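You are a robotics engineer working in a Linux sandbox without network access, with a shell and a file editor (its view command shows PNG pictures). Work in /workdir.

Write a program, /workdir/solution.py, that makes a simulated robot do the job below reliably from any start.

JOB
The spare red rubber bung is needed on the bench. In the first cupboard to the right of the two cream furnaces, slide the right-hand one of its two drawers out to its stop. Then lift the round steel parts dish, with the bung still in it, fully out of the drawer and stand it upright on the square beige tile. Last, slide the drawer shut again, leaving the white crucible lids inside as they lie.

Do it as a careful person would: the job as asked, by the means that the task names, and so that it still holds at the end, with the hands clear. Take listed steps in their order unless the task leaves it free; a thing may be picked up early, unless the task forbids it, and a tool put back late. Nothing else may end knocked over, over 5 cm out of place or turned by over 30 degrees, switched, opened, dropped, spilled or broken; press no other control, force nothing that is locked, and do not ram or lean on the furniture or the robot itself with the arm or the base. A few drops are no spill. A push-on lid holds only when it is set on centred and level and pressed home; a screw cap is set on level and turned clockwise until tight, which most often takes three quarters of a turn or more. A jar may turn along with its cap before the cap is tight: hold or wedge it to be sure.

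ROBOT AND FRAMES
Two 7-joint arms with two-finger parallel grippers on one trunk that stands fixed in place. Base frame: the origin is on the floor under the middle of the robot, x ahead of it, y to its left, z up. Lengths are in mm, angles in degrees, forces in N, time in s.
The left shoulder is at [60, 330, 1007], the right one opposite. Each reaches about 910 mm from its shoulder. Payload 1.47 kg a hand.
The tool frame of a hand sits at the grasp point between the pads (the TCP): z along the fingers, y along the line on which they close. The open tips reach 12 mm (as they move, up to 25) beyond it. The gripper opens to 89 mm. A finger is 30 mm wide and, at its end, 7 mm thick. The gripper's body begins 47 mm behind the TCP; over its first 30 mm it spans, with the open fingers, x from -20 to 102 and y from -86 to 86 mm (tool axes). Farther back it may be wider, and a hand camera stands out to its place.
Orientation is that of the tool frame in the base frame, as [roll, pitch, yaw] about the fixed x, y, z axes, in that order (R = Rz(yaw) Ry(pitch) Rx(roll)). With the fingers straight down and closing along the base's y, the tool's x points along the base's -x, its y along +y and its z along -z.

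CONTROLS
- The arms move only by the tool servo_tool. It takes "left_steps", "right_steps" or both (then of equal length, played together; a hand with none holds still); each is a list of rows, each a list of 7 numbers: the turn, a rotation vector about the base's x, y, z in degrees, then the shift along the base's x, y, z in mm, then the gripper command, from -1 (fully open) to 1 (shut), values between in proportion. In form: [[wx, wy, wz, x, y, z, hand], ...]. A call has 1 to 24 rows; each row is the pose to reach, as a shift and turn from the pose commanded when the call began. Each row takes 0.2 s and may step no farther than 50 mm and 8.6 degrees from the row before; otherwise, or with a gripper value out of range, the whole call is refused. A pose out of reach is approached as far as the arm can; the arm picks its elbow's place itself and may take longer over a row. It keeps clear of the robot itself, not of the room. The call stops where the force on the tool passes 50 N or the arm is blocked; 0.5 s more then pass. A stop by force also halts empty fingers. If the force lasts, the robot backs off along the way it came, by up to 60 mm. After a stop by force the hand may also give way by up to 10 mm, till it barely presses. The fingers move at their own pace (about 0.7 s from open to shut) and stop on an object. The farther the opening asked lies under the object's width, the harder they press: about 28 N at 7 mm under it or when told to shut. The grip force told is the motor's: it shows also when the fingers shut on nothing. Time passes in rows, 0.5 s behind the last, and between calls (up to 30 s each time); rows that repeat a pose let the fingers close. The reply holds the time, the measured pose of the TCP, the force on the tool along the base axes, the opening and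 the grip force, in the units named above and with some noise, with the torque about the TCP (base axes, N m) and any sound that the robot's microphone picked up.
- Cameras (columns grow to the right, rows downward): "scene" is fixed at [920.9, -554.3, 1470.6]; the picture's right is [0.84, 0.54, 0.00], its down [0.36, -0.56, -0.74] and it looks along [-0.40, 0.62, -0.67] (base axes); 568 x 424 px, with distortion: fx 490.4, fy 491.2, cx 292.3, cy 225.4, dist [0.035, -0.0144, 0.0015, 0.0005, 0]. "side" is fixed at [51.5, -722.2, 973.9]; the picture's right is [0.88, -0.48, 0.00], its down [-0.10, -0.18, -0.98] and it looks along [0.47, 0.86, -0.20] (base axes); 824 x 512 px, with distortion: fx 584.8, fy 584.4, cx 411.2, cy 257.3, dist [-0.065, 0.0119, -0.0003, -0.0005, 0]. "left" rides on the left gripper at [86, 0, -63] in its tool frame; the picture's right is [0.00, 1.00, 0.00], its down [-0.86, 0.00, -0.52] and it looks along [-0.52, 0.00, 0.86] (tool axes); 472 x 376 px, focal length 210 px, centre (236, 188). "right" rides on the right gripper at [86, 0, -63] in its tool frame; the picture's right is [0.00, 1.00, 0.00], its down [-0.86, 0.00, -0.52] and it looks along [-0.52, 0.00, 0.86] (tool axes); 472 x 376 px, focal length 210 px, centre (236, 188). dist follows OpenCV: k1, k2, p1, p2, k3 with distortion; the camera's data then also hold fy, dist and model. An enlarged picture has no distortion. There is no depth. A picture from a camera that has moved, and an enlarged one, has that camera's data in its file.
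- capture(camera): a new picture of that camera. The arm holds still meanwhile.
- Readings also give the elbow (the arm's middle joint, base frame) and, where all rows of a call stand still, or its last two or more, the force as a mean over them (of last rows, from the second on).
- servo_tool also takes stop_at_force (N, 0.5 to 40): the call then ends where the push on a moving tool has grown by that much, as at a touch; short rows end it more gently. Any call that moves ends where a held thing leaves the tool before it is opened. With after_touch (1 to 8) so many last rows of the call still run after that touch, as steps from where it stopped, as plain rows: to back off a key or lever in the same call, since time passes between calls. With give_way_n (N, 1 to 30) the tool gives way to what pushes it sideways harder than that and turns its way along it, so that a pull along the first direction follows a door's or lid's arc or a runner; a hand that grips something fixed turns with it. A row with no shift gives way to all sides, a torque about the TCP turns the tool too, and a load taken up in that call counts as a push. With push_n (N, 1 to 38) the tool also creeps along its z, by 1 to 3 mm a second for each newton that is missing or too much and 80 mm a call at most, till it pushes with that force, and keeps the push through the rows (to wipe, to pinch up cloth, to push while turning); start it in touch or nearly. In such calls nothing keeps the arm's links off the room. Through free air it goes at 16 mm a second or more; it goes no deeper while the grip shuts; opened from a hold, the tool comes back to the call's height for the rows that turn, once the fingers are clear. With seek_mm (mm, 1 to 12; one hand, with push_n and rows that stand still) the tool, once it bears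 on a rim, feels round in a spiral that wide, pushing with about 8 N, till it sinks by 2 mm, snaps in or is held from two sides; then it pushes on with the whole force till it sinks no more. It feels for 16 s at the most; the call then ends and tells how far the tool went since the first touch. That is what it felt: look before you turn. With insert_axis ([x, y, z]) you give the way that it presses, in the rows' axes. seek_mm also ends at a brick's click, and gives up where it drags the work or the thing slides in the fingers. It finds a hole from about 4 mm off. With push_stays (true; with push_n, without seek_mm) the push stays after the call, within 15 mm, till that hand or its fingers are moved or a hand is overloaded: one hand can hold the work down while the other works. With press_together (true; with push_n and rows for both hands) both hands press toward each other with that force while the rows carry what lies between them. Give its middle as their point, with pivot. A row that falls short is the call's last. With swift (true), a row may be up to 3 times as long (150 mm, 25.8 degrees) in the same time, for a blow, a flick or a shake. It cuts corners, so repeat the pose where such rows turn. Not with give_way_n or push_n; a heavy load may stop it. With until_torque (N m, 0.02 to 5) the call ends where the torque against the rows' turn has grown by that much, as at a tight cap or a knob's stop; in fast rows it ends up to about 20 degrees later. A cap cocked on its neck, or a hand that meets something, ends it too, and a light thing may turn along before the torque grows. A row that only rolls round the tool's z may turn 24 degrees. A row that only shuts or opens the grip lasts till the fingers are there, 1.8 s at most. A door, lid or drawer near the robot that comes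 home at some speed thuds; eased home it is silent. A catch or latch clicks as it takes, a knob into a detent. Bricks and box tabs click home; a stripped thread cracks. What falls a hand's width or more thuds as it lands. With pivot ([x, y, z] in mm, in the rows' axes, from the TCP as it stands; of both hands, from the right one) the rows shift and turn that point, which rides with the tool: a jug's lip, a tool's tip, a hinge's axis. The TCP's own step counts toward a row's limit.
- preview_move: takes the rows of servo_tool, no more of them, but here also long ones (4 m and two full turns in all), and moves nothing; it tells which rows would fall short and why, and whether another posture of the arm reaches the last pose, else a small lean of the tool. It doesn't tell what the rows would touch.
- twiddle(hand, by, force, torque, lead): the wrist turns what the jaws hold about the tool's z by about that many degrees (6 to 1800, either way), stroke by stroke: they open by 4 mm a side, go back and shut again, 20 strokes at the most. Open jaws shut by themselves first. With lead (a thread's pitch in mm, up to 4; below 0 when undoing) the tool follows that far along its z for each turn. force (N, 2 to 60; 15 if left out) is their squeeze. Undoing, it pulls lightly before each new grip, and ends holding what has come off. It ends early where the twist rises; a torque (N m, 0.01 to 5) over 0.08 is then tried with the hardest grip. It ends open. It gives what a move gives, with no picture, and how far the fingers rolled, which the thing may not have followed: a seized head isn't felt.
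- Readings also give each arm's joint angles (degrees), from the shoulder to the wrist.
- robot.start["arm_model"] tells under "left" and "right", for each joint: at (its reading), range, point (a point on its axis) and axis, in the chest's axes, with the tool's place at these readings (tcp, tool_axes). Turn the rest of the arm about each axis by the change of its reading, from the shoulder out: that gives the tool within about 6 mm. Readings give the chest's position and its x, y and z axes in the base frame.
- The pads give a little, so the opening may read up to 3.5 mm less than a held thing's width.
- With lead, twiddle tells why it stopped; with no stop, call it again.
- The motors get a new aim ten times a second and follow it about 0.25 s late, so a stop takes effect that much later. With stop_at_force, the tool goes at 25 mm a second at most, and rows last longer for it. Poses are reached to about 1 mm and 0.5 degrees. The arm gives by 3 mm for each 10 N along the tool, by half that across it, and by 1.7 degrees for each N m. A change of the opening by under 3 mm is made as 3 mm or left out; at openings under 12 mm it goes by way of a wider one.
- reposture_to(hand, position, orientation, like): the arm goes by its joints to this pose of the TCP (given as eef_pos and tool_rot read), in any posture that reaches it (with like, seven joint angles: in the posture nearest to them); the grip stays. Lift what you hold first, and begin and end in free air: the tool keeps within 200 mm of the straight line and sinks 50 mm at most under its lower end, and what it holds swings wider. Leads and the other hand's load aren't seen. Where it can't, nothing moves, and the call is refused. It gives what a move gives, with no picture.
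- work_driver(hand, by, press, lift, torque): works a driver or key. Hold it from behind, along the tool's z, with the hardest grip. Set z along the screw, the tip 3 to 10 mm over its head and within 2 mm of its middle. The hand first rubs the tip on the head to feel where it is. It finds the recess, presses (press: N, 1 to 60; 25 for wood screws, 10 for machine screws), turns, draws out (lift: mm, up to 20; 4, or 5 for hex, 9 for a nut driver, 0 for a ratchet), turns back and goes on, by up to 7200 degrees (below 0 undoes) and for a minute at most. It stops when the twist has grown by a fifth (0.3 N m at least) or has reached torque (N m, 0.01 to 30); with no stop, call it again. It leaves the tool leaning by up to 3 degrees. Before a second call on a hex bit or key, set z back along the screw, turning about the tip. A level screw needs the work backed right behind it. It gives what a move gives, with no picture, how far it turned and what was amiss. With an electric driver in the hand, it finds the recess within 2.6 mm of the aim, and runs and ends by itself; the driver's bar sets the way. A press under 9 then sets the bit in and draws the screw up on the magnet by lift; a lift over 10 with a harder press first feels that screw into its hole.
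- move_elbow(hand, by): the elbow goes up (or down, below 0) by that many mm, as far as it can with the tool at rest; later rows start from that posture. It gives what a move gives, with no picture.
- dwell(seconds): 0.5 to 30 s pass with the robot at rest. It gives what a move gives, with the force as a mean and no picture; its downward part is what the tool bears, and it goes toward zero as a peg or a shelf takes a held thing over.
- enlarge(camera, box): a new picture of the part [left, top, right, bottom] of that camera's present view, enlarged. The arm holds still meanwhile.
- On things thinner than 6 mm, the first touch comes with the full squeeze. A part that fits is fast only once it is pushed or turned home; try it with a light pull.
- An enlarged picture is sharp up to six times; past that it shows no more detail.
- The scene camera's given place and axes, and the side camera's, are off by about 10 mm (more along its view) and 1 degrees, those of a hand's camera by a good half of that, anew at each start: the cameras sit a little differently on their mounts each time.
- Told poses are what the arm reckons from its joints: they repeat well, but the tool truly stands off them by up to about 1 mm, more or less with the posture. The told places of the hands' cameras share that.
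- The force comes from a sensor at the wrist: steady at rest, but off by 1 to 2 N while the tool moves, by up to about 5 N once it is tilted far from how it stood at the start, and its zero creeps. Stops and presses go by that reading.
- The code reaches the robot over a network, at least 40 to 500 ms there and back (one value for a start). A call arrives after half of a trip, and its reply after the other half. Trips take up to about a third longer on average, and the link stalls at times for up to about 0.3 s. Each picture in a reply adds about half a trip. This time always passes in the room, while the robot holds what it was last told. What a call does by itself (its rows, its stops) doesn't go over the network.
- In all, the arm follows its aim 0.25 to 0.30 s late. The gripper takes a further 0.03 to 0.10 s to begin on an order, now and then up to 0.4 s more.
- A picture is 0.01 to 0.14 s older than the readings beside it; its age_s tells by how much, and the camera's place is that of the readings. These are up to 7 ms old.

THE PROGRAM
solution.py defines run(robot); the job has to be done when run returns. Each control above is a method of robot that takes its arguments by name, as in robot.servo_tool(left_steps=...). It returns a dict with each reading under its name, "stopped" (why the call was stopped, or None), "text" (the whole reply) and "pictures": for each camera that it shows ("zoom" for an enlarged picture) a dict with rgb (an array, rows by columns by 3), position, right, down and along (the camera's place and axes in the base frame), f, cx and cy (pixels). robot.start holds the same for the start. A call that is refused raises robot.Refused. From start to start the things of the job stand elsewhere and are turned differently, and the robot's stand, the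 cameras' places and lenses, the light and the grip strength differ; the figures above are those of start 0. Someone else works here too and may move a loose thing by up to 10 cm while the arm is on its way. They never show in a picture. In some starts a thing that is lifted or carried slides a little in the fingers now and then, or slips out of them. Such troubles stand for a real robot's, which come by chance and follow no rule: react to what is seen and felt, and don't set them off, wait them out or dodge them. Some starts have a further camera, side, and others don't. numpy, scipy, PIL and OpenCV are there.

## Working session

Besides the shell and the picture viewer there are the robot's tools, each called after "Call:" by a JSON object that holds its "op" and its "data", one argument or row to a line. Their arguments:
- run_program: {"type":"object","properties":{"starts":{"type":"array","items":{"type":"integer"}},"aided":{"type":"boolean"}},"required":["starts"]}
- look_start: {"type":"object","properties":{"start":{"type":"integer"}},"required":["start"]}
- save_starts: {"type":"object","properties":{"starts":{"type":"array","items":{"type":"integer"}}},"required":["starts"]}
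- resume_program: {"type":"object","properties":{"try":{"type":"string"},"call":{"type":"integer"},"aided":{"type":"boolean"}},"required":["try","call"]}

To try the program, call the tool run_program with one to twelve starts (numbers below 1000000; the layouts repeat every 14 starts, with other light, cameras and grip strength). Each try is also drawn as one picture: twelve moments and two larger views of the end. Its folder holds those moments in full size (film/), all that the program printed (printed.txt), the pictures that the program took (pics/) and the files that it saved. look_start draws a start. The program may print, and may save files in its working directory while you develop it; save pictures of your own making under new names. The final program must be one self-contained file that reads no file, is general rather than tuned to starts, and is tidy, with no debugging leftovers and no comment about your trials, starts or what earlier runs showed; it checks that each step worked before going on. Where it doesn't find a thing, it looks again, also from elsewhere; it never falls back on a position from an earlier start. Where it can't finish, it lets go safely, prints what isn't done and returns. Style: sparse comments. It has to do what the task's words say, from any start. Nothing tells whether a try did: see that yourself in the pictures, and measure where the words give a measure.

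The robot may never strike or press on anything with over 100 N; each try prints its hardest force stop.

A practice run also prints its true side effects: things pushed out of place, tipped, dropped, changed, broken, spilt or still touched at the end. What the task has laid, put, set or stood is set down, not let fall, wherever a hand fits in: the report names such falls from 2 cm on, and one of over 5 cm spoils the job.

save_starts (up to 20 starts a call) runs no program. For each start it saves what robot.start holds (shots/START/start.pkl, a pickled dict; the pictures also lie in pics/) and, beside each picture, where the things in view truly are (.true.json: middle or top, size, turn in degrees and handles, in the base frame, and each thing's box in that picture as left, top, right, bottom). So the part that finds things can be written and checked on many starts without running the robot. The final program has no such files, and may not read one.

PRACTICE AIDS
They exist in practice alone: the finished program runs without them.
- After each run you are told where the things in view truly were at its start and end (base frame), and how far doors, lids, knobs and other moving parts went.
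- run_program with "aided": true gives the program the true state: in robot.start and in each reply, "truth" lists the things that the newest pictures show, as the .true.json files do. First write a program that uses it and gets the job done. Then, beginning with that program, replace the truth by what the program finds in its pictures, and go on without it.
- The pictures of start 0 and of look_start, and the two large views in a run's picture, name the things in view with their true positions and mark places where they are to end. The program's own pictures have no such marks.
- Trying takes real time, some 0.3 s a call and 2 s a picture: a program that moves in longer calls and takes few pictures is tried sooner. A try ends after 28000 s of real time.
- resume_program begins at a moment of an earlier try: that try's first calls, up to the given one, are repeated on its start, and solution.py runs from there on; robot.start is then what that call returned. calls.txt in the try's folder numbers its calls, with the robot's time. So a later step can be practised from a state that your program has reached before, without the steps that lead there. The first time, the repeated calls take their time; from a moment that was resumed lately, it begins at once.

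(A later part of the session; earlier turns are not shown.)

```bash
cd /workdir && sed -n 1,420p src/e_job.py
```

```text
# ---------------------------------------------------------------- the job

DOWNWARD_LOOKS = [  # cost, how far the TCP stands short of the point, tilt
    (0, 25, 0), (3, -20, -25), (6, -90, -45), (10, -160, -45), (14, 150, 15), (40, 260, 30)]


def finger_reach(lean):
    """How far the lowest corner of a shut finger lies under the TCP when it leans edgeways."""
    lean = np.radians(abs(lean))
    return fingertip(0) * np.cos(lean) + 15 * np.sin(lean)


class Pinch:
    """A hold on the dish's wall at a bearing; leaning along the rim lengthens the arm's reach."""

    def __init__(self, bearing, lean, side):
        self.bearing, self.lean = bearing, lean
        self.opening = 20 + abs(lean) / 12
        outward, slope = heading(bearing), np.radians(DISH_SLOPE)
        down = -UP * np.cos(slope) - outward * np.sin(slope)
        normal = outward * np.cos(slope) - UP * np.sin(slope)
        along_rim = np.cross(normal, down) * np.sign(lean) * min(6.0, abs(lean) / 5)
        rim = outward * (DISH_RADIUS - 3.5 - abs(lean) / 45) + UP * DISH_HEIGHT
        self.rot = turn(normal, lean) @ tool_axes(down, normal * side)
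        self.offset = rim + down * (23 - finger_reach(lean)) - along_rim
        self.backing = -34 * down

    def pose(self, foot, spin=0.0, backed=False):
        """The tool's pose when the dish, turned by spin, has its foot there."""
        spun = turn(UP, spin)
        return foot + spun @ (self.offset + self.backing * backed), spun @ self.rot


class Job(Arms):
    def __init__(self, robot):
        super().__init__(robot)
        self.hand = "left"
        self.tile = None
        self.anchored = False
        self.carrying = False
        self.fallen = False
        self.shove = 0
        self.failed_bearings = []

    @property
    def bench(self):
        return self.room.bench

    def approach(self, make_routes, target):
        """Follows the best route up to its third pose; in the rest of it the drawer goes to target.

        Where there is none, it is tried from a fresh posture and then with the other hand.
        """
        for remedy in (None, None, self.reset_posture, self.change_hands):
            if remedy:
                remedy()
            hand, routes = self.hand, list(make_routes())
            outs = [self.out] * 5 + [target] * 3
            for route in self.ranked(hand, routes, outs)[:1]:
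                self.set_out(hand, route)
                if self.ranked(hand, [Route(route.poses[2:], opening=route.opening)], outs[2:]):
                    self.follow(hand, route.poses[2:3])
                    return route
        raise Failure("neither arm has a clear way")

    def reset_posture(self):
        self.park(self.hand)
        self.state = self.robot.move_elbow(hand=self.hand, by=300)

    def change_hands(self):
        self.hand = other_hand(self.hand)
        self.reset_posture()

    def park(self, hand):
        """Takes a hand out of the way of the drawer, the tile and the other arm."""
        shoulder, outward = self.chains[hand].shoulder, 1 if hand == "left" else -1
        work = [self.bench.at(n, t, 0) for n in (-TRAVEL, -180, 0) for t in (-200, 0, 200)]
        work.append(self.chains[other_hand(hand)].shoulder)
        routes = []
        for angle, spin in itertools.product(range(0, 91, 15), (0, 60, 120)):
            place = level(shoulder + 330 * heading(outward * angle), 1060)
            crowding = max(0, 480 - min(apart(place, w) for w in work)) / 10
            pose = place, gaze(outward * (angle + spin))
            routes += [Route(way, crowding) for way in self.transits(hand, pose, (900, 1060))]
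        for route in self.ranked(hand, routes)[:1]:
            self.set_out(hand, route)

    # -- looking round

    def glances(self):
        """Pictures of both hands, at first as they stand, then turned on the spot."""
        yield [self.robot.start["pictures"][hand] for hand in HANDS]
        for _ in range(3):
            for hand in HANDS:
                unwinding = -np.sign(self.reading(hand, "joint angles")[6]) * (1 if hand == "left" else -1)
                self.shift(hand, 20 * UP, 35, 35 * unwinding * UP)
            yield [self.picture(hand) for hand in HANDS]

    def views_of_bench(self, t, looks):
        """Pictures from in front of the bench, for each (hand, sideways, swing, tilt) in turn."""
        bench = self.bench
        for hand, sideways, swing, tilt in looks:
            rot = gaze(bench.facing + swing, tilt)
            view = self.view_from(hand, [
                (abs(n + 200) / 20 + abs(dt) / 25, (bench.at(n, t + sideways + dt, z), rot))
                for n, dt, z in itertools.product((-120, -200, -280), (-200, -100, 0, 100), (1040, 1100))])
            if view:
                yield view

    def views_down_on(self, points):
        """Pictures from above, of each of these points in turn, each from a new place."""
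        been = []
        for point in points:
            z = max(point[2] + 190, BENCH_Z + 40)
            stands = []
            for bearing, (cost, back, tilt) in itertools.product(range(0, 360, 30), DOWNWARD_LOOKS):
                place = level(point - back * heading(bearing), z)
                cost += 30 * sum(apart(place, before) < 70 for before in been)
                stands.append((cost, (place, gaze(bearing, tilt))))
            view = self.view_from(self.hand, stands)
            if not view:
                self.reset_posture()
                view = self.view_from(self.hand, stands)
            if view:
                been.append(self.pose(self.hand)[0])
                yield view

    def survey(self):
        bench = first_found(map(find_bench, self.glances()), "the bench")
        t = bench.local(self.pose("left")[0])[1]
        self.room = Room(bench, t + 200)
        views = self.views_of_bench(t, [("left", 0, 40, 35), ("left", 100, 65, 35), ("left", -250, 25, 35),
                                        ("left", 350, 50, 35), ("right", -350, 30, 35)])
        furnace_t = first_found((find_furnace(view, bench) for view in views), "the furnace")
        self.room = Room(bench, furnace_t)
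        seen = []
        for view in self.views_of_bench(furnace_t - 430, [("left", 0, 0, 25), ("left", 150, -15, 15),
                                                          ("left", -150, 15, 15), ("right", -250, 20, 20)]):
            seen.append(view)
            drawer = find_drawer(view, bench, furnace_t)
            if drawer:
                break
        else:
            raise Failure("the drawer wasn't found")
        self.room = Room(drawer, furnace_t - bench.local(drawer.origin)[1])
        middle = drawer.at(320, 100, TILE_Z)
        views = itertools.chain(seen, self.views_down_on(drawer.at(250, t, TILE_Z) for t in (100, -150, 350)))
        self.tile = first_found((find_tile(v, drawer, middle, 450, CLEAR_TILE) for v in views), "the tile")
        self.hand = min(HANDS, key=lambda h: apart(self.tile.origin, self.chains[h].shoulder))
        self.park(other_hand(self.hand))

    # -- the drawer

    def see_handle(self, view):
        """The middle of the drawer's handle, from which it is also noted how far out it is."""
        for middle in find_handles(view, self.bench):
            if abs(self.bench.local(middle)[1]) < 60:
                if not self.anchored:
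                    self.room.bench, self.anchored = Frame(middle, self.bench.facing), True
                self.out = -self.bench.local(middle)[0]
                return middle
        return None

    def views_of_handle(self):
        """Pictures from where the hand is, then from farther back and from either side."""
        yield self.picture(self.hand)
        position, rot = self.pose(self.hand)
        back = position - 40 * rot[:, 2]
        for place in (back, back + 50 * self.bench.t, back - 50 * self.bench.t):
            there_and_back = Route([(place, rot), (position, rot)], opening=self.opening[self.hand])
            if self.ranked(self.hand, [there_and_back]):
                self.follow(self.hand, [(place, rot)])
                yield self.picture(self.hand)

    def locate_handle(self, views):
        return first_found(map(self.see_handle, views), "the drawer's handle")

    def handle_routes(self, target):
        bench = self.bench
        here, there = bench.at(-self.out, 0, BAR_Z), bench.at(-target, 0, BAR_Z)
        for tilt, swing, side in itertools.product((45, 52), (-40, -20, 0, 20, 40), (1, -1)):
            inward = turn(bench.t, tilt) @ bench.n
            across = np.cross(inward, bench.t)
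            rot = tool_axes(turn(across, swing) @ inward, across * side)
            look = here - 90 * rot[:, 2]
            for way in self.transits(self.hand, (look - 50 * bench.n, rot), (800, 900)):
                yield Route(way + [(look, rot), (here, rot), (there, rot), (there - 50 * rot[:, 2], rot)],
                            abs(swing) / 8, opening=42)

    def front_routes(self, target):
        bench, middle = self.bench, FRONT_N + FRONT_THICK / 2
        for t, lean, side in itertools.product((-120, -60, 0, 60, 120), (-30, 0, 30), (1, -1)):
            rot = turn(bench.n, lean) @ tool_axes(-UP, bench.n * side)
            z = FRONT_TOP - 23 + finger_reach(lean)
            here, there = bench.at(middle - self.out, t, z), bench.at(middle - target, t, z)
            for way in self.transits(self.hand, (here, rot), (780, 900)):
                yield Route(way + [(here + 35 * UP, rot), (here, rot), (there, rot), (there + 80 * UP, rot)],
                            abs(lean) / 8 + abs(t) / 40, opening=48)

    def slide_by_handle(self, target):
        route = self.approach(lambda: self.handle_routes(target), target)
        bar, rot = self.locate_handle(self.views_of_handle()), route.poses[2][1]
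        self.follow(self.hand, [(bar - 45 * rot[:, 2], rot)])
        retreat = -(50 if target else 90) * rot[:, 2]
        return self.grip_and_slide((bar - 4 * rot[:, 2], rot), 2 * BAR_RADIUS, target, retreat)

    def slide_by_front(self, target):
        route = self.approach(lambda: self.front_routes(target), target)
        if self.grip_and_slide(route.poses[3], FRONT_THICK, target, 80 * UP):
            return True
        self.locate_handle(self.views_down_on(self.bench.at(-self.out - 30, t, BAR_Z) for t in (0, 80, -80)))
        return False

    def grip_and_slide(self, pose, thickness, target, retreat):
        """Takes hold, slides the drawer and lets go; True if it got there with the hold kept."""
        hand, opening = self.hand, self.opening[self.hand]

        def holds():
            return abs(self.width(hand) - thickness) < 5

        done = self.move(hand, pose, 5, stop_at_force=6)
        if done:
            self.set_opening(hand, 0)
            done = holds() and self.slide_to(target) and holds()
            self.set_opening(hand, opening)
        self.shift(hand, retreat, 20)
        return done

    def slide(self, target, pace, **options):
        before = self.pose(self.hand)[0]
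        free = self.shift(self.hand, self.bench.n * (self.out - target), pace, **options)
        self.out -= (self.pose(self.hand)[0] - before) @ self.bench.n
        return free

    def slide_to(self, target):
        """Slides the held drawer; at the ends of its travel it is eased on and the stop is felt for."""
        way = np.sign(target - self.out)
        if way > 0 and self.out < 20:
            self.slide(30, 2)
        if 0 < target < TRAVEL:
            self.slide(target, 10, give_way_n=8)
            return abs(self.out - target) < 25
        if abs(target - self.out) > 35:
            self.slide(target - 24 * way, 10, give_way_n=8)
        self.slide(target - 2 * way, 1)
        met = not self.slide(target + (15 + self.shove) * way, 2, stop_at_force=self.shove)
        return met and (target - self.out) * way < self.slack() + 3

    def slack(self):
        """How far from its expected place a stop is believed: more, the harder it was tried."""
        return 2 + self.shove / 4

    def persist(self, action, target):
        for self.shove in (12, 22, 36):
            if action(target):
                return
        raise Failure("the drawer couldn't be slid")

    def open_drawer(self):
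        self.persist(self.slide_by_handle, HANDOVER)
        self.persist(self.slide_by_front, TRAVEL)

    def shut_and_check(self, target):
        felt_home = self.slide_by_handle(target)
        self.locate_handle(self.views_of_handle())
        return felt_home and self.out < self.slack()

    def shut_drawer(self):
        self.persist(self.slide_by_front, HANDOVER)
        self.persist(self.shut_and_check, 0.0)

    def withdraw(self):
        self.park(self.hand)

    # -- the dish

    def off_tile_centre(self, point):
        return np.abs(self.tile.local(point)[:2]).max()

    def surface(self, point):
        if self.off_tile_centre(point) < TILE_SIDE / 2:
            return TILE_Z
        return BENCH_Z if self.bench.local(point)[0] > EDGE_N else FLOOR_Z

    def see_tile(self, view):
        tile = find_tile(view, self.bench, self.tile.origin, 160, HALF_HIDDEN_TILE)
        self.tile = tile or self.tile
        return tile

    def searching_views(self, hint):
        """Pictures from above: of the hint first, then of the drawer and the bench."""
        in_drawer = [self.bench.at(n - self.out, t, FLOOR_Z) for n, t in ((220, 0), (150, -90), (150, 90))]
        on_bench = [self.tile.origin, self.bench.at(120, 0, 0)]
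        return self.views_down_on(level(p, self.surface(p)) for p in [hint, hint] + in_drawer + on_bench)

    def search_dish(self, hint, reach=IN_DISH):
        """The feet of the dish and of the bung within reach of it."""
        for view in self.searching_views(hint):
            tile = self.see_tile(view) if view["position"][2] > TILE_Z + 130 else None
            found = find_dish(view, self.surface, reach)
            if found and (tile or found[0][2] == FLOOR_Z or apart(found[0], self.tile.origin) > 250):
                return found
        raise Failure("the dish wasn't found upright with the bung in it")

    def set_downs(self, pinch, fallback=False):
        """Ways to stand the dish on the tile, or else short of it: (cost, [pose above, pose down])."""
        homeward = azimuth(self.chains[self.hand].shoulder - self.tile.origin)
        spin = homeward - azimuth(pinch.offset - 247 * pinch.rot[:, 2])
        ways = [(0, 0), (30, 0), (-30, 0), (60, 0), (-60, 0), (0, 12), (0, 24)] + [(0, 160)] * fallback
        for swing, nearer in ways:
            foot = self.tile.origin + nearer * heading(homeward)
            if self.bench.local(foot)[0] > EDGE_N + DISH_RADIUS:
                heights = CARRY_Z, self.surface(foot)
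                yield nearer * 1.2, [pinch.pose(level(foot, z), spin + swing) for z in heights]

    def dish_routes(self, dish, bung):
        picks = []
        for lean, side, bearing in itertools.product((0, 25, -25, 45, -45), (1, -1), range(0, 360, 20)):
            pinch = Pinch(bearing, lean, side)
            if lean and pinch.rot[2, 0] < 0:  # the camera would hang low
                continue
            cost = 4 * max(0, (bung - dish) @ heading(bearing) - 2)
            cost += 15 * sum(heading(bearing) @ heading(b) > 0.8 for b in self.failed_bearings)
            hover = pinch.pose(dish, backed=True)
            for way in self.transits(self.hand, hover, (max(860, hover[0][2] + 30),)):
                picks.append(Route(way + [hover, pinch.pose(dish), pinch.pose(level(dish, CARRY_Z))],
                                   cost, pinch.opening, pinch))
        picks = self.ranked(self.hand, picks)
        distance = apart(self.tile.origin, self.chains[self.hand].shoulder)
        for lean in (0, 25, 45):
            stretch = max(0, distance - 720 - 1.7 * lean)
            for pick in [p for p in picks if abs(p.hold.lean) == lean][:16]:
                for cost, poses in self.set_downs(pick.hold):
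                    cost += pick.cost + (lean + stretch) / 5
                    yield Route(pick.poses + poses, cost, pick.opening, pick.hold)

    def loaded(self):
        """Whether something is between the shut fingers; if it has gone, the fall is noted."""
        held = self.width(self.hand) > 2
        self.fallen |= self.carrying and not held
        self.carrying = held
        return held

    def take_dish(self, dish, pinch):
        hand = self.hand
        dish = fit_rim(self.picture(hand), dish, 10)
        if dish is not None:
            self.follow(hand, [pinch.pose(dish, backed=True)])
            self.move(hand, pinch.pose(dish), 4, stop_at_force=4)
            astride = np.linalg.norm(self.pose(hand)[0] - pinch.pose(dish)[0]) < 6
            if astride and self.set_opening(hand, 0) < 14 and self.loaded():
                return True
        self.failed_bearings.append(pinch.bearing)
        self.release(pinch)
        return False

    def carry(self, pose, pace=30):
        """Moves with a load; False if it has left the fingers."""
        arrived = self.move(self.hand, pose, pace)
        if self.loaded() and not arrived:
            raise Failure("the arm was held up with its load")
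        return self.carrying

    def aim_at_tile(self, pinch):
        """Brings the dish over the tile as it lies now; gives the tool's height for setting down."""
        hand = self.hand
        for _ in range(5):
            position, rot = self.pose(hand)
            if not self.see_tile(self.picture(hand)):
                homeward = unit(level(self.chains[hand].shoulder - position, 0))
                if not self.carry((position + 25 * UP + 45 * homeward, rot)):
                    return None
                continue
            routes = [Route(poses, cost + np.linalg.norm(poses[0][0] - position) / 3, pinch.opening)
                      for cost, poses in self.set_downs(pinch, fallback=True)]
            over, down = first_found(self.ranked(hand, routes), "a way to the tile").poses
            if not self.carry(over):
                return None
            if apart(over[0], position) < 110:
                return down[0][2]
        raise Failure("the tile wasn't found again")

    def lower(self, z):
        """Lowers the dish till it bears, which is expected with the tool at height z."""
        for force in (3, 5, 8):
            drop = self.pose(self.hand)[0][2] - z
            touched = not self.shift(self.hand, -(drop + 14) * UP, 2, stop_at_force=force)
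            if touched and self.pose(self.hand)[0][2] < z + 5:
                break
        return touched

    def release(self, pinch):
        backing = self.pose(self.hand)[1] @ pinch.rot.T @ pinch.backing
        self.set_opening(self.hand, pinch.opening)
        self.carrying = False
        self.shift(self.hand, backing, 8)
        self.shift(self.hand, 40 * UP, 20)

    def bring_dish(self, dish, bung):
        """One go at standing the dish on the tile; gives where to look for it afterwards."""
        route = self.approach(lambda: self.dish_routes(dish, bung), self.out)
        hand, pinch = self.hand, route.hold
        if not self.take_dish(dish, pinch):
            return dish
        position, rot = self.pose(hand)
        lifted = level(position, route.poses[4][0][2]), rot
        z = None
        if self.carry((position + 20 * UP, rot), 7) and self.carry(lifted) and self.carry(route.poses[5]):
            z = self.aim_at_tile(pinch)
        if z is not None and not self.lower(z) and self.loaded():
            raise Failure("nothing was felt under the dish")
        position, rot = self.pose(hand)
        self.release(pinch)
        return position - rot @ pinch.rot.T @ pinch.offset

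    def move_dish(self):
        dish, bung = self.search_dish(self.bench.at(220 - self.out, 0, FLOOR_Z))
        for _ in range(6):
```

```bash
cd /workdir && sed -n 420,900p src/e_job.py; cat src/z_drop.py src/z_log.py
```

```text
        for _ in range(6):
            hint = self.bring_dish(dish, bung)
            if self.fallen:
                hint = self.tidy_after_fall(hint)
            dish, bung = self.search_dish(hint)
            if self.off_tile_centre(dish) < TILE_SIDE / 2 - DISH_FOOT - 4:
                return
        raise Failure("the dish couldn't be brought onto the tile")

    # -- the bung, after a fall

    def search_bung(self, hint, dish):
        """The middle of the bung, its axis, and the foot of the dish."""
        for view in self.searching_views(hint):
            rim = fit_rim(view, dish, 20)
            dish = dish if rim is None else rim
            for foot in find_bung(view, self.surface):
                near = foot + (BUNG_HEIGHT / 2 + DISH_FLOOR * (apart(foot, dish) < IN_DISH)) * UP
                zoom = self.enlarged(self.hand, view, near, 45)
                found = zoom and fit_bung(zoom, near)
                if found:
                    return *found, dish
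        raise Failure("the bung wasn't found")

    def bung_routes(self, bung, axis, dish):
        """Ways to take the bung by its flanks or ends; their hold is its turn toward upright."""
        in_dish = apart(bung, dish) < IN_DISH
        inward = level(dish - bung, 0) * in_dish  # the fingers keep off the wall as far as they can
        grips = []
        for quarter, lean, toward in itertools.product(range(0, 360, 90), (0, 12, 24), range(0, 360, 45)):
            if lean or not toward:
                along = heading(azimuth(axis) + quarter)
                cost = 50 + lean ** 2 / 20 + np.cross(along, inward)[2] ** 2 / 4
                rot = turn(heading(toward), lean) @ gaze(azimuth(along))
                grips.append((cost, bung + along * (along @ inward), rot, np.eye(3)))
        if axis[2] < 0.5 and not in_dish:
            righting = turn(np.cross(axis, UP), 80)
            grips += [(0, bung, gaze(azimuth(k * axis), tilt), righting) for k, tilt in ((1, -50), (-1, 30))]
        for cost, tips, rot, righting in grips:
            position = tips - fingertip(2 * BUNG_FOOT) * rot[:, 2]
            poses = [(p, rot) for p in (position - 45 * rot[:, 2], position, level(position, BUNG_CARRY_Z))]
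            for way in self.transits(self.hand, poses[0], (BUNG_CARRY_Z,)):
                yield Route(way + poses, cost, 36 if in_dish else 46, righting)

    def bung_set_downs(self, offset, axis, righting, targets):
        """Ways to bring the held bung's middle to one of the targets, best with its crown homeward."""
        position, rot = self.pose(self.hand)
        for target, spin in itertools.product(targets, range(-150, 151, 30)):
            turned = turn(UP, spin) @ righting
            down, tool = target + turned @ offset, turned @ rot
            homeward = unit(level(self.chains[self.hand].shoulder - target, 0))
            poses = [(level(down, position[2]), tool), (down - 45 * tool[:, 2], tool), (down, tool)]
            yield Route(poses, -10 * (turned @ axis) @ homeward, 36)

    def reach_down(self, pose, dish):
        """Goes along the fingers to a pose, in the dish as it shows from here; True if it got there."""
        position, rot = pose
        if apart(position, dish) < IN_DISH:
            position = position + first_found([fit_rim(self.picture(self.hand), dish, 20)], "the dish") - dish
        self.follow(self.hand, [(position - 35 * rot[:, 2], rot)])
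        self.move(self.hand, (position, rot), 3, stop_at_force=4)
        return np.linalg.norm(self.pose(self.hand)[0] - position) < 7

    def bring_bung(self, bung, axis, dish, targets):
        """One go at moving the bung; gives where to look for it afterwards."""
        route = self.approach(lambda: self.bung_routes(bung, axis, dish), self.out)
        hand, (grip, lifted) = self.hand, route.poses[3:]
        if self.reach_down(grip, dish) and self.set_opening(hand, 0) > BUNG_CROWN and self.carry(lifted):
            routes = list(self.bung_set_downs(grip[0] - bung, axis, route.hold, targets))
            over, hover, down = first_found(self.ranked(hand, routes), "a place for the bung").poses
            if self.carry(over) and self.carry(hover):
                self.reach_down(down, dish)
        position, rot = self.pose(hand)
        self.set_opening(hand, 36)
        self.carrying = False
        self.shift(hand, -50 * rot[:, 2], 10)
        return position + fingertip(0) * rot[:, 2]

    def restore_bung(self, dish, bung):
        """Stands the bung in the dish again; a toppled one is righted on the bench, where there is room."""
        spots = [self.bench.at(110, t, BENCH_Z + BUNG_HEIGHT / 2 + 1) for t in range(-250, 251, 50)]
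        spots = [p for p in spots if min(apart(p, self.tile.origin), apart(p, dish)) > TILE_SIDE]
        for _ in range(7):
            bung, axis, dish = self.search_bung(bung, dish)
            standing, home = axis[2] > 0.5, dish + (DISH_FLOOR + BUNG_HEIGHT / 2) * UP
            if standing and apart(bung, dish) < IN_DISH:
                return
            bung = self.bring_bung(bung, axis, dish, [home] if standing else spots)
        raise Failure("it wouldn't stand")

    def tidy_after_fall(self, hint):
        dish, bung = self.search_dish(hint, 150)
        try:
            self.restore_bung(dish, bung)
        except Failure as trouble:
            print(f"Not done: standing the fallen bung up in the dish again ({trouble}).")
            self.let_go_safely()
        self.fallen = False
        return dish

    def let_go_safely(self):
        """Sets down what is held, opens a shut hand and draws it back."""
        hand = self.hand
        if self.carrying:
            position = self.pose(hand)[0]
            self.shift(hand, -(position[2] - self.surface(position) - 15) * UP, 4, stop_at_force=4)
        if self.opening[hand] == 0:
            self.set_opening(hand, self.width(hand) + 16)
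            self.shift(hand, 60 * (UP if self.carrying else -self.pose(hand)[1][:, 2]), 10, stop_at_force=10)
        self.carrying = False


def run(robot):
    job = Job(robot)
    steps = [("finding the drawer and the tile", job.survey),
             ("opening the drawer", job.open_drawer),
             ("standing the dish on the tile", job.move_dish),
             ("shutting the drawer", job.shut_drawer),
             ("drawing the hand back", job.withdraw)]
    for k, (_, step) in enumerate(steps):
        try:
            step()
        except (Failure, robot.Refused) as trouble:
            print(f"Not done: {', '.join(name for name, _ in steps[k:])} ({trouble}).")
            with contextlib.suppress(robot.Refused):
                job.let_go_safely()
            return
    print("The dish stands on the tile with the bung in it, and the drawer is shut.")


# ======== development: let the dish fall once, look, and stop
_carry = Job.carry
_DROP = dict(done=False)
class _Stop(Exception): pass
def _carry2(self, pose, pace=30):
    if not _DROP['done'] and pace == 30:
        _DROP['done'] = True
        rng = np.random.default_rng(int(abs(self.robot.start['left_eef_pos'][0]) * 10 + self.robot.start['pictures']['left']['rgb'].sum()))
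        h = rng.uniform(70, 190)
        p, r = self.pose(self.hand)
        _dbg('DROP at', h + 20)
        self.move(self.hand, (p + h * UP, r))
        self.opening[self.hand] = 12.0
        self.send(self.hand, [np.r_[0, 0, 0, 0, 0, 25 * k] for k in (1, 2, 3)])
        if _LOOK_AND_STOP:
            for v in self.views_down_on([level(p, FLOOR_Z)] * 3):
                pass
            raise Failure('dropped')
        self.set_opening(self.hand, 0)
        return self.loaded()
    return _carry(self, pose, pace)
Job.carry = _carry2


# ======== development logging
import pickle as _pickle, inspect as _inspect
np.set_printoptions(precision=2, suppress=True, linewidth=200)
_LOG = []
import builtins as _b
_DBG = open('debug.txt', 'w')
def _dbg(*a):
    _b.print(*a, file=_DBG, flush=True)
def print(*a):
    _b.print(*a); _dbg(*a)
_send, _picture, _ranked = Arms.send, Arms.picture, Arms.ranked
def _send2(self, hand, motions, **o):
    ok = _send(self, hand, motions, **o); s = self.state
    extra = s['text'].split('chest axes')[1].split('\n', 1)[1:] if 'chest axes' in s['text'] else ''
    _dbg(' ', s['t'], hand[0], len(motions), {k[:4]: round(v) for k, v in o.items()} or '', s[hand + '_eef_pos'], 'F', s[hand + '_wrist_force'], 'w', s[hand + '_width'], s[hand + '_grasp_force'],
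          'q', np.round(s[hand + '_joint angles']).astype(int), (s['stopped'] or '').split('): ')[-1][:30], [k + ':' + str(v) for k, v in s.items() if 'sound' in k or 'heard' in k] or '', [e for e in ''.join(extra).split('\n') if e and not e.startswith('stopped')] or '')
    return ok
def _picture2(self, hand):
    v = _picture(self, hand); r = self.state
    _LOG.append(dict(view=dict(r['pictures'][hand]), v=v, hand=hand, pose=self.pose(hand), width=self.width(hand), truth=r.get('truth'), t=r.get('t'), out=self.out,
                     who=[f.function for f in _inspect.stack(0)[1:4]], lens=self.lens[hand],
                     bench=None if self.room is None else (self.room.bench.origin, self.room.bench.facing)))
    _dbg('  PIC', len(_LOG) - 1, _LOG[-1]['who'], 'lens', self.lens[hand][0], '%.2f' % self.lens[hand][1], [(x['name'][-4:], x['centre'], x['tilt']) for x in (r.get('truth') or []) if x['name'][-4:] in ('dish', 'bung', 'tile')] or '')
    return v
def _ranked2(self, hand, routes, outs=None):
    f = _ranked(self, hand, routes, outs)
    _dbg('  PLAN', hand, _inspect.stack(0)[1].function, len(routes), '->', len(f), getattr(f[0].hold, 'lean', round(f[0].cost)) if f else '')
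    return f
Arms.send, Arms.picture, Arms.ranked = _send2, _picture2, _ranked2
_enlarged = Arms.enlarged
def _enlarged2(self, hand, view, point, radius):
    z = _enlarged(self, hand, view, point, radius)
    _LOG[-1].update(zoom=z, near=point)
    return z
Arms.enlarged = _enlarged2
def _show(x):
    if isinstance(x, Frame): return 'Frame(%s %.1f)' % (x.origin[:2], x.facing)
    if isinstance(x, (tuple, list)): return '(' + ', '.join(_show(y) for y in x) + ')'
    if isinstance(x, (float, np.floating)): return '%.2f' % x
    return str(x)
def _traced(f):
    def g(*a, **k):
        r = f(*a, **k); _dbg('    SEE', f.__name__, _show(r)); return r
    return g
for _n in ('find_bench', 'find_furnace', 'find_drawer', 'find_handles', 'find_tile', 'find_dish', 'fit_rim', 'fit_bung'):
    globals()[_n] = _traced(globals()[_n])
_run = run
def run(robot):
    try:
        _run(robot)
    finally:
        _pickle.dump(dict(log=_LOG, start=robot.start), open('log.pkl', 'wb'))
```

```bash
cd /workdir && cp final_v2.py solution.py && cat fake.py && ls runs/013_start* | head -30 && ls runs/019_start3 shots shots/0 view && nproc
```

```text
"""Offline stand-in: kinematics, a drawer and a dish; vision is replaced by truth with a field-of-view test."""
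import sys, os, pickle, io, contextlib, traceback
os.environ['OMP_NUM_THREADS']=os.environ['OPENBLAS_NUM_THREADS']='1'
import numpy as np
from tools import start
SRC=''.join(open('/workdir/src/'+f).read() for f in ('a_head.py','b_plan.py','c_vision.py','d_motion.py','e_job.py'))
class Refused(Exception): pass
def simulate(case):
    G={'__name__':'__main__'}; exec(SRC,G); g=type('G',(),G); Rot=G['Rotation']
    Frame,turn,UP=G['Frame'],G['turn'],G['UP']
    facing,(rn,rt)=case['facing'],case['robot']
    bench=Frame(-(turn(UP,facing)@[rn,rt,0]),facing)
    W=dict(out=0.0,dish=None,rel=np.r_[case['dish'],537.],tile=bench.at(*case['tile'],0),hold=None,events=[],mingap=1e3,carried=0)
    room=G['Room'](bench,625)
    def dish(): return W['dish'] if W['dish'] is not None else bench.at(*(W['rel']-[W['out'],0,0]))
    def surface(p):
        if np.abs(Frame(W['tile'],20).local(p)[:2]).max()<75: return 800.
        return 788. if bench.local(p)[0]>15 else 537.
    class Robot:
        def __init__(s):
            s.start=dict(start(case['start'])); s.ch={h:G['Chain'](s.start,h) for h in G['HANDS']}
            s.q={h:np.array(s.start[h+'_joint angles'],float)[None] for h in G['HANDS']}; s.w={h:88.8 for h in G['HANDS']}; s.calls=0
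            s.start.update(s.reply()); s.start['pictures']={h:s.view(h) for h in G['HANDS']}
        def fk(s,h): p,r=s.ch[h].forward(s.q[h])[:2]; return p[0],r[0]
        def reply(s,stopped=None):
            d=dict(stopped=stopped)
            for h in G['HANDS']:
                p,r=s.fk(h); d.update({h+'_eef_pos':p,h+'_tool_rot':Rot.from_matrix(r).as_euler('xyz',degrees=True),h+'_width':s.w[h],h+'_joint angles':s.q[h][0],h+'_wrist_force':np.zeros(3)})
            return d
        def view(s,h):
            p,r=s.fk(h); a=G['LENS_AXES']@r.T
            return dict(position=p+r@G['LENS'],right=a[0],down=a[1],along=a[2],f=210,cx=236,cy=188)
        def capture(s,camera): return dict(s.reply(),pictures={camera:s.view(camera)})
        def go(s,h,p,r):
            c=s.ch[h]
            for _ in range(8): s.q[h]=np.clip(c.step(s.q[h],p,r),c.range[:,0],c.range[:,1])
            o=G['other_hand'](h); oc,orr=s.ch[o].balls(s.q[o],89)
            gap=room.clearance(*c.balls(s.q[h],s.w[h]),W['out'],(oc[0],orr))[0]
            if gap<W['mingap']: W['mingap']=gap; W['where']=[f.function for f in __import__('inspect').stack(0)[4:8]]
        def move_elbow(s,hand,by):
            W['events'].append('elbow'); p,r=s.fk(hand); c=s.ch[hand]; z0=c.forward(s.q[hand])[2][0,3,2]
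            for _ in range(60):
                best=s.q[hand]; zb=c.forward(best)[2][0,3,2]
                for d in (4,-4):
                    q=s.q[hand]+np.array([0,0,d,0,0,0,0.])
                    for _ in range(4): q=c.step(q,p,r)
                    z=c.forward(q)[2][0,3,2]
                    if z>zb+0.05 and (q>c.range[:,0]).all() and (q<c.range[:,1]).all(): best,zb=q,z
                if best is s.q[hand]: break
                s.q[hand]=best
            return s.reply()
        def servo_tool(s,left_steps=None,right_steps=None,stop_at_force=None,**o):
            s.calls+=1; h='left' if left_steps else 'right'; rows=np.array(left_steps or right_steps); p0,r0=s.fk(h)
            d=np.diff(np.vstack([np.zeros(6),rows[:,:6]]),axis=0)
            if len(rows)>24 or np.linalg.norm(d[:,:3],axis=1).max()>8.6 or np.linalg.norm(d[:,3:],axis=1).max()>50: W['events'].append('REFUSED'); raise Refused('rows')
            for row in rows:
                pb,rb=s.fk(h); p=p0+row[3:6]; r=Rot.from_rotvec(row[:3],degrees=True).as_matrix()@r0; stop=False
                if W['hold']=='drawer':
                    want=W['out']-(p-pb)@bench.n; new=np.clip(want,0,360); p=p+bench.n*(want-new); stop=abs(want-new)>0.01
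                if W['hold']=='dish':
                    foot=p+r@W['grip']; pen=surface(foot)-foot[2]
                    if pen>0 and pen<30: p=p+pen*UP; stop=row[5]<0
                s.go(h,p,r); pa,ra=s.fk(h)
                if W['hold']=='drawer': W['out']-=(pa-pb)@bench.n
                if W['hold']=='dish':
                    W['dish']=pa+ra@W['grip']; W['carried']+=np.linalg.norm(pa-pb)
                    if case.get('slip') and W['carried']>case['slip']:
                        case['slip']=None; W['hold']=None; s.w[h]=0.; W['dish'][2]=surface(W['dish']); W['events'].append('slip')
                    if case.get('move_tile') is not None and W['carried']>300:
                        W['tile']=W['tile']+np.r_[case.pop('move_tile'),0]; W['events'].append('tile moved')
                ask=(1-row[6])/2*89
                if ask>1:
                    if W['hold']=='dish' :W['dish'][2]=surface(W['dish'])
                    s.w[h]=ask; W['hold']=None
                elif s.w[h]>0 and not W['hold']:
                    l=bench.local(pa)+[W['out'],0,0]; dd=pa-dish()
                    if abs(l[0])<10 and abs(l[1])<30 and abs(l[2]-598)<10: W['hold']='drawer'; s.w[h]=21.5
                    elif abs(l[0]-51)<15 and abs(l[2]-680)<15: W['hold']='drawer'; s.w[h]=16.
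                    elif abs(np.hypot(*dd[:2])-39)<6 and 25<dd[2]<50: W['dish']=dish(); W['hold']='dish'; s.w[h]=7.; W['grip']=ra.T@-dd
                    else: s.w[h]=0.; W['events'].append('empty grip')
                if stop and stop_at_force: return s.reply('force')
            return s.reply()
    Robot.Refused=Refused
    def seen(v,pts,m=0):
        pts=np.atleast_2d(pts); uv=G['project'](v,pts)
        return bool((((pts-v['position'])@v['along']>10)&(uv[:,0]>m)&(uv[:,0]<472-m)&(uv[:,1]>m)&(uv[:,1]<330)).all())
    def find_handles(v,b):
        hs=[bench.at(-W['out'],0,598),bench.at(0,397,598),bench.at(0,-500,598)]
        return [x for x in hs if seen(v,[x+70*bench.t,x-70*bench.t]) and bench.local(v['position'])[0]<bench.local(x)[0]+40]
    def find_dish(v,surf):
        d=dish()
        if seen(v,[d+[a,b,34] for a,b in((42,0),(-42,0),(0,42),(0,-42))]) and np.linalg.norm(d-v['position'])<450:
            if case.get('move_dish') is not None:
                W['dish']=d+bench.axes@np.r_[case.pop('move_dish'),0]; W['events'].append('dish moved')
            return d.copy(),d.copy()
    G.update(find_bench=lambda views:Frame(bench.n*(bench.origin@bench.n),facing),
        find_furnace=lambda v,b:(b.local(bench.at(0,625,0))[1] if seen(v,bench.at(350,625,900)) and bench.local(v['position'])[1]<580 else None),
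        find_handles=find_handles,find_lens_shift=lambda v,w:(np.zeros(3),0.7),find_dish=find_dish,
        fit_rim=lambda v,near,reach:(dish().copy() if np.abs(dish()-near).max()<reach else None),
        find_tile=lambda v,b,near,reach,least=0:(Frame(W['tile'],20) if seen(v,G['level'](W['tile'],800),15) and G['apart'](near,W['tile'])<reach else None))
    Job=G['Job']
    for name in ('change_hands',):
        def wrap(f,name=name):
            def w(self,*a): W['events'].append(name); return f(self,*a)
            return w
        setattr(Job,name,wrap(getattr(Job,name)))
    robot=Robot(); buf=io.StringIO()
    first=min(room.clearance(*robot.ch[h].balls(robot.q[h],89),0,(np.full((1,3),9e3),np.zeros(1)))[0] for h in G['HANDS'])
    try:
        with contextlib.redirect_stdout(buf): G['run'](robot)
    except Exception: buf.write('CRASH '+traceback.format_exc())
    off=np.abs(Frame(W['tile'],20).local(dish())[:2]).max()
    ok=off<41 and W['out']<2 and buf.getvalue().startswith('The dish')
    reach=min(G['apart'](W['tile'],robot.ch[h].shoulder) for h in G['HANDS'])
    return dict(ok=ok,off=round(off),msg='' if ok else buf.getvalue().strip()[-160:],events=W['events'],gap=round(W['mingap']),where=W['where'],first=round(first),reach=round(reach),calls=robot.calls)
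STANDS=[(45,(-482,436),0),(45,(-682,-14),3),(0,(-632,-64),5),(-45,(-682,-14),6),(45,(-482,336),10),(0,(-632,-14),11),(0,(-582,-64),12),(0,(-682,-64),13)]
def make(seed,mode):
    r=np.random.default_rng(seed)
    while True:
        f,rob,st=STANDS[r.integers(len(STANDS))]
        if st==0: st=int(r.choice([0,1,2,4,7,8,9,14,15,16,18]))
        if mode!='known': rob=(rob[0]+50*int(r.integers(-1,2)),rob[1]+50*int(r.integers(-2,3)))
        c=dict(facing=f,robot=rob,start=st,tile=(int(r.uniform(105,410)),int(r.uniform(-30,170))),dish=(int(r.uniform(108,185)),int(r.uniform(-95,-60))))
        a=np.radians(f); R=np.array([[np.cos(a),-np.sin(a)],[np.sin(a),np.cos(a)]]); t=R@(np.array(c['tile'])-rob)
        if min(np.hypot(t[0]-60,t[1]-y) for y in(330,-330))<885: break
    if mode=='trouble':
        c['robot']=STANDS[[s[2] for s in STANDS].index(st if st in(3,5,6,10,11,12,13) else 0)][1]
        k=r.integers(3); a=r.uniform(0,6.28)
        if k==0: c['slip']=float(r.choice([10,100,350,600,700]))
        if k==1: c['move_dish']=(r.uniform(0,30),r.uniform(20,90))
        if k==2 : c['move_tile']=(70*np.cos(a),70*np.sin(a))
    return c
def job(a):
    c=make(*a); d=dict(c); return a[0],d,simulate(c)
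if __name__=='__main__':
    from multiprocessing import Pool
    mode,lo,hi=sys.argv[1],int(sys.argv[2]),int(sys.argv[3]); n=0
    with Pool(int(sys.argv[4]) if len(sys.argv)>4 else 3) as p:
        for seed,c,r in p.imap(job,[(s,mode) for s in range(lo,hi)]):
            n+=r['ok']
            if not r['ok'] or r['events'] or r['gap']<min(8,r['first']-3): print(seed,'OK ' if r['ok'] else 'BAD',*[(k if len(str(v))>14 else '')+str(np.round(v).astype(int).tolist()) for k,v in c.items()],{k:v for k,v in r.items() if k!='ok' and v!='' and (k!='where' or r['gap']<8)},flush=True)
    print(n,'of',hi-lo)
runs/013_start300:
calls.txt
film.png
printed.txt
solution.py

runs/013_start301:
calls.txt
film.png
printed.txt
solution.py

runs/013_start302:
calls.txt
film.png
printed.txt
solution.py

runs/013_start303:
calls.txt
film.png
printed.txt
solution.py

runs/013_start304:
calls.txt
film.png
printed.txt
solution.py

runs/019_start3:
calls.txt
debug.txt
film.png
log.pkl
printed.txt
solution.py

shots:
0
1
10
11
12
13
14
15
16
17
18
19
2
3
4
5
6
7
8
9

shots/0:
pics
start.pkl

view:
a.png
b.png
m_left.png
m_right.png
m_scene.png
m_side.png
mounts.pkl
2
```

View /workdir/start0/pics/000_scene.png

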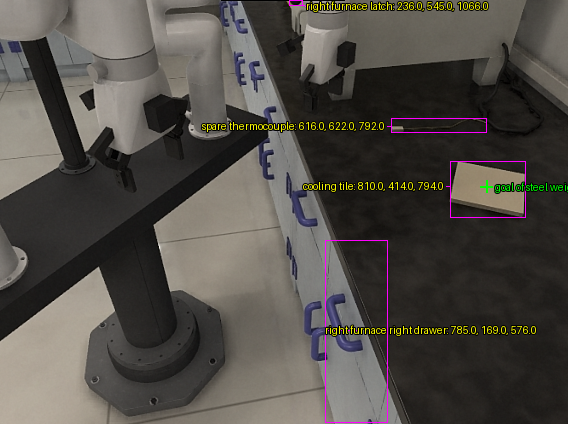

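Call:
{"op": "run_program", "data": {
  "starts": [400]
}}

```text
start 400: the program ran to its end; ended at 157 s after 72 calls; force stops 0; side effects: none; picture: runs/020_start400/film.png
truly, at the start (base frame, mm): right furnace right drawer middle [785.0, 169.0, 576.0], slid to 0.0 (shut 0.0, open 360.0); cooling tile middle [875.0, 286.0, 794.0], turned -101.0 degrees
truly, at the end (base frame, mm): right furnace right drawer middle [785.0, 169.0, 576.0], slid to 0.0 (shut 0.0, open 360.0); steel weighing dish middle [876.0, 288.0, 817.0], turned 117.0 degrees; cooling tile middle [875.0, 286.0, 794.0], turned -101.0 degrees; right furnace latch middle [236.0, 545.0, 1066.0], turned to -0.0 degrees (shut 0.0, open 120.0); spare thermocouple middle [616.0, 622.0, 792.0], turned 35.0 degrees; right furnace door middle [133.0, 710.0, 1073.0], turned to 0.0 degrees (shut 0.0, open 110.0)
truly, parts that move: right furnace right drawer slides from 0 (shut) to 360 (open) mm: 0 at the start, 0 to 360 on the way, 0 at the end; right furnace cupboard right door turns from 0 (shut) to 105 (open) degrees: 0 at the start, 0 to 0 on the way, 0 at the end; right furnace left drawer slides from 0 (shut) to 360 (open) mm: 0 at the start, 0 to 0 on the way, 0 at the end; right furnace door turns from 0 (shut) to 110 (open) degrees: 0 at the start, 0 to 0 on the way, 0 at the end; right furnace latch turns from 0 (shut) to 120 (open) degrees: -0 at the start, -0 to -0 on the way, -0 at the end
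The dish stands on the tile with the bung in it, and the drawer is shut.
```

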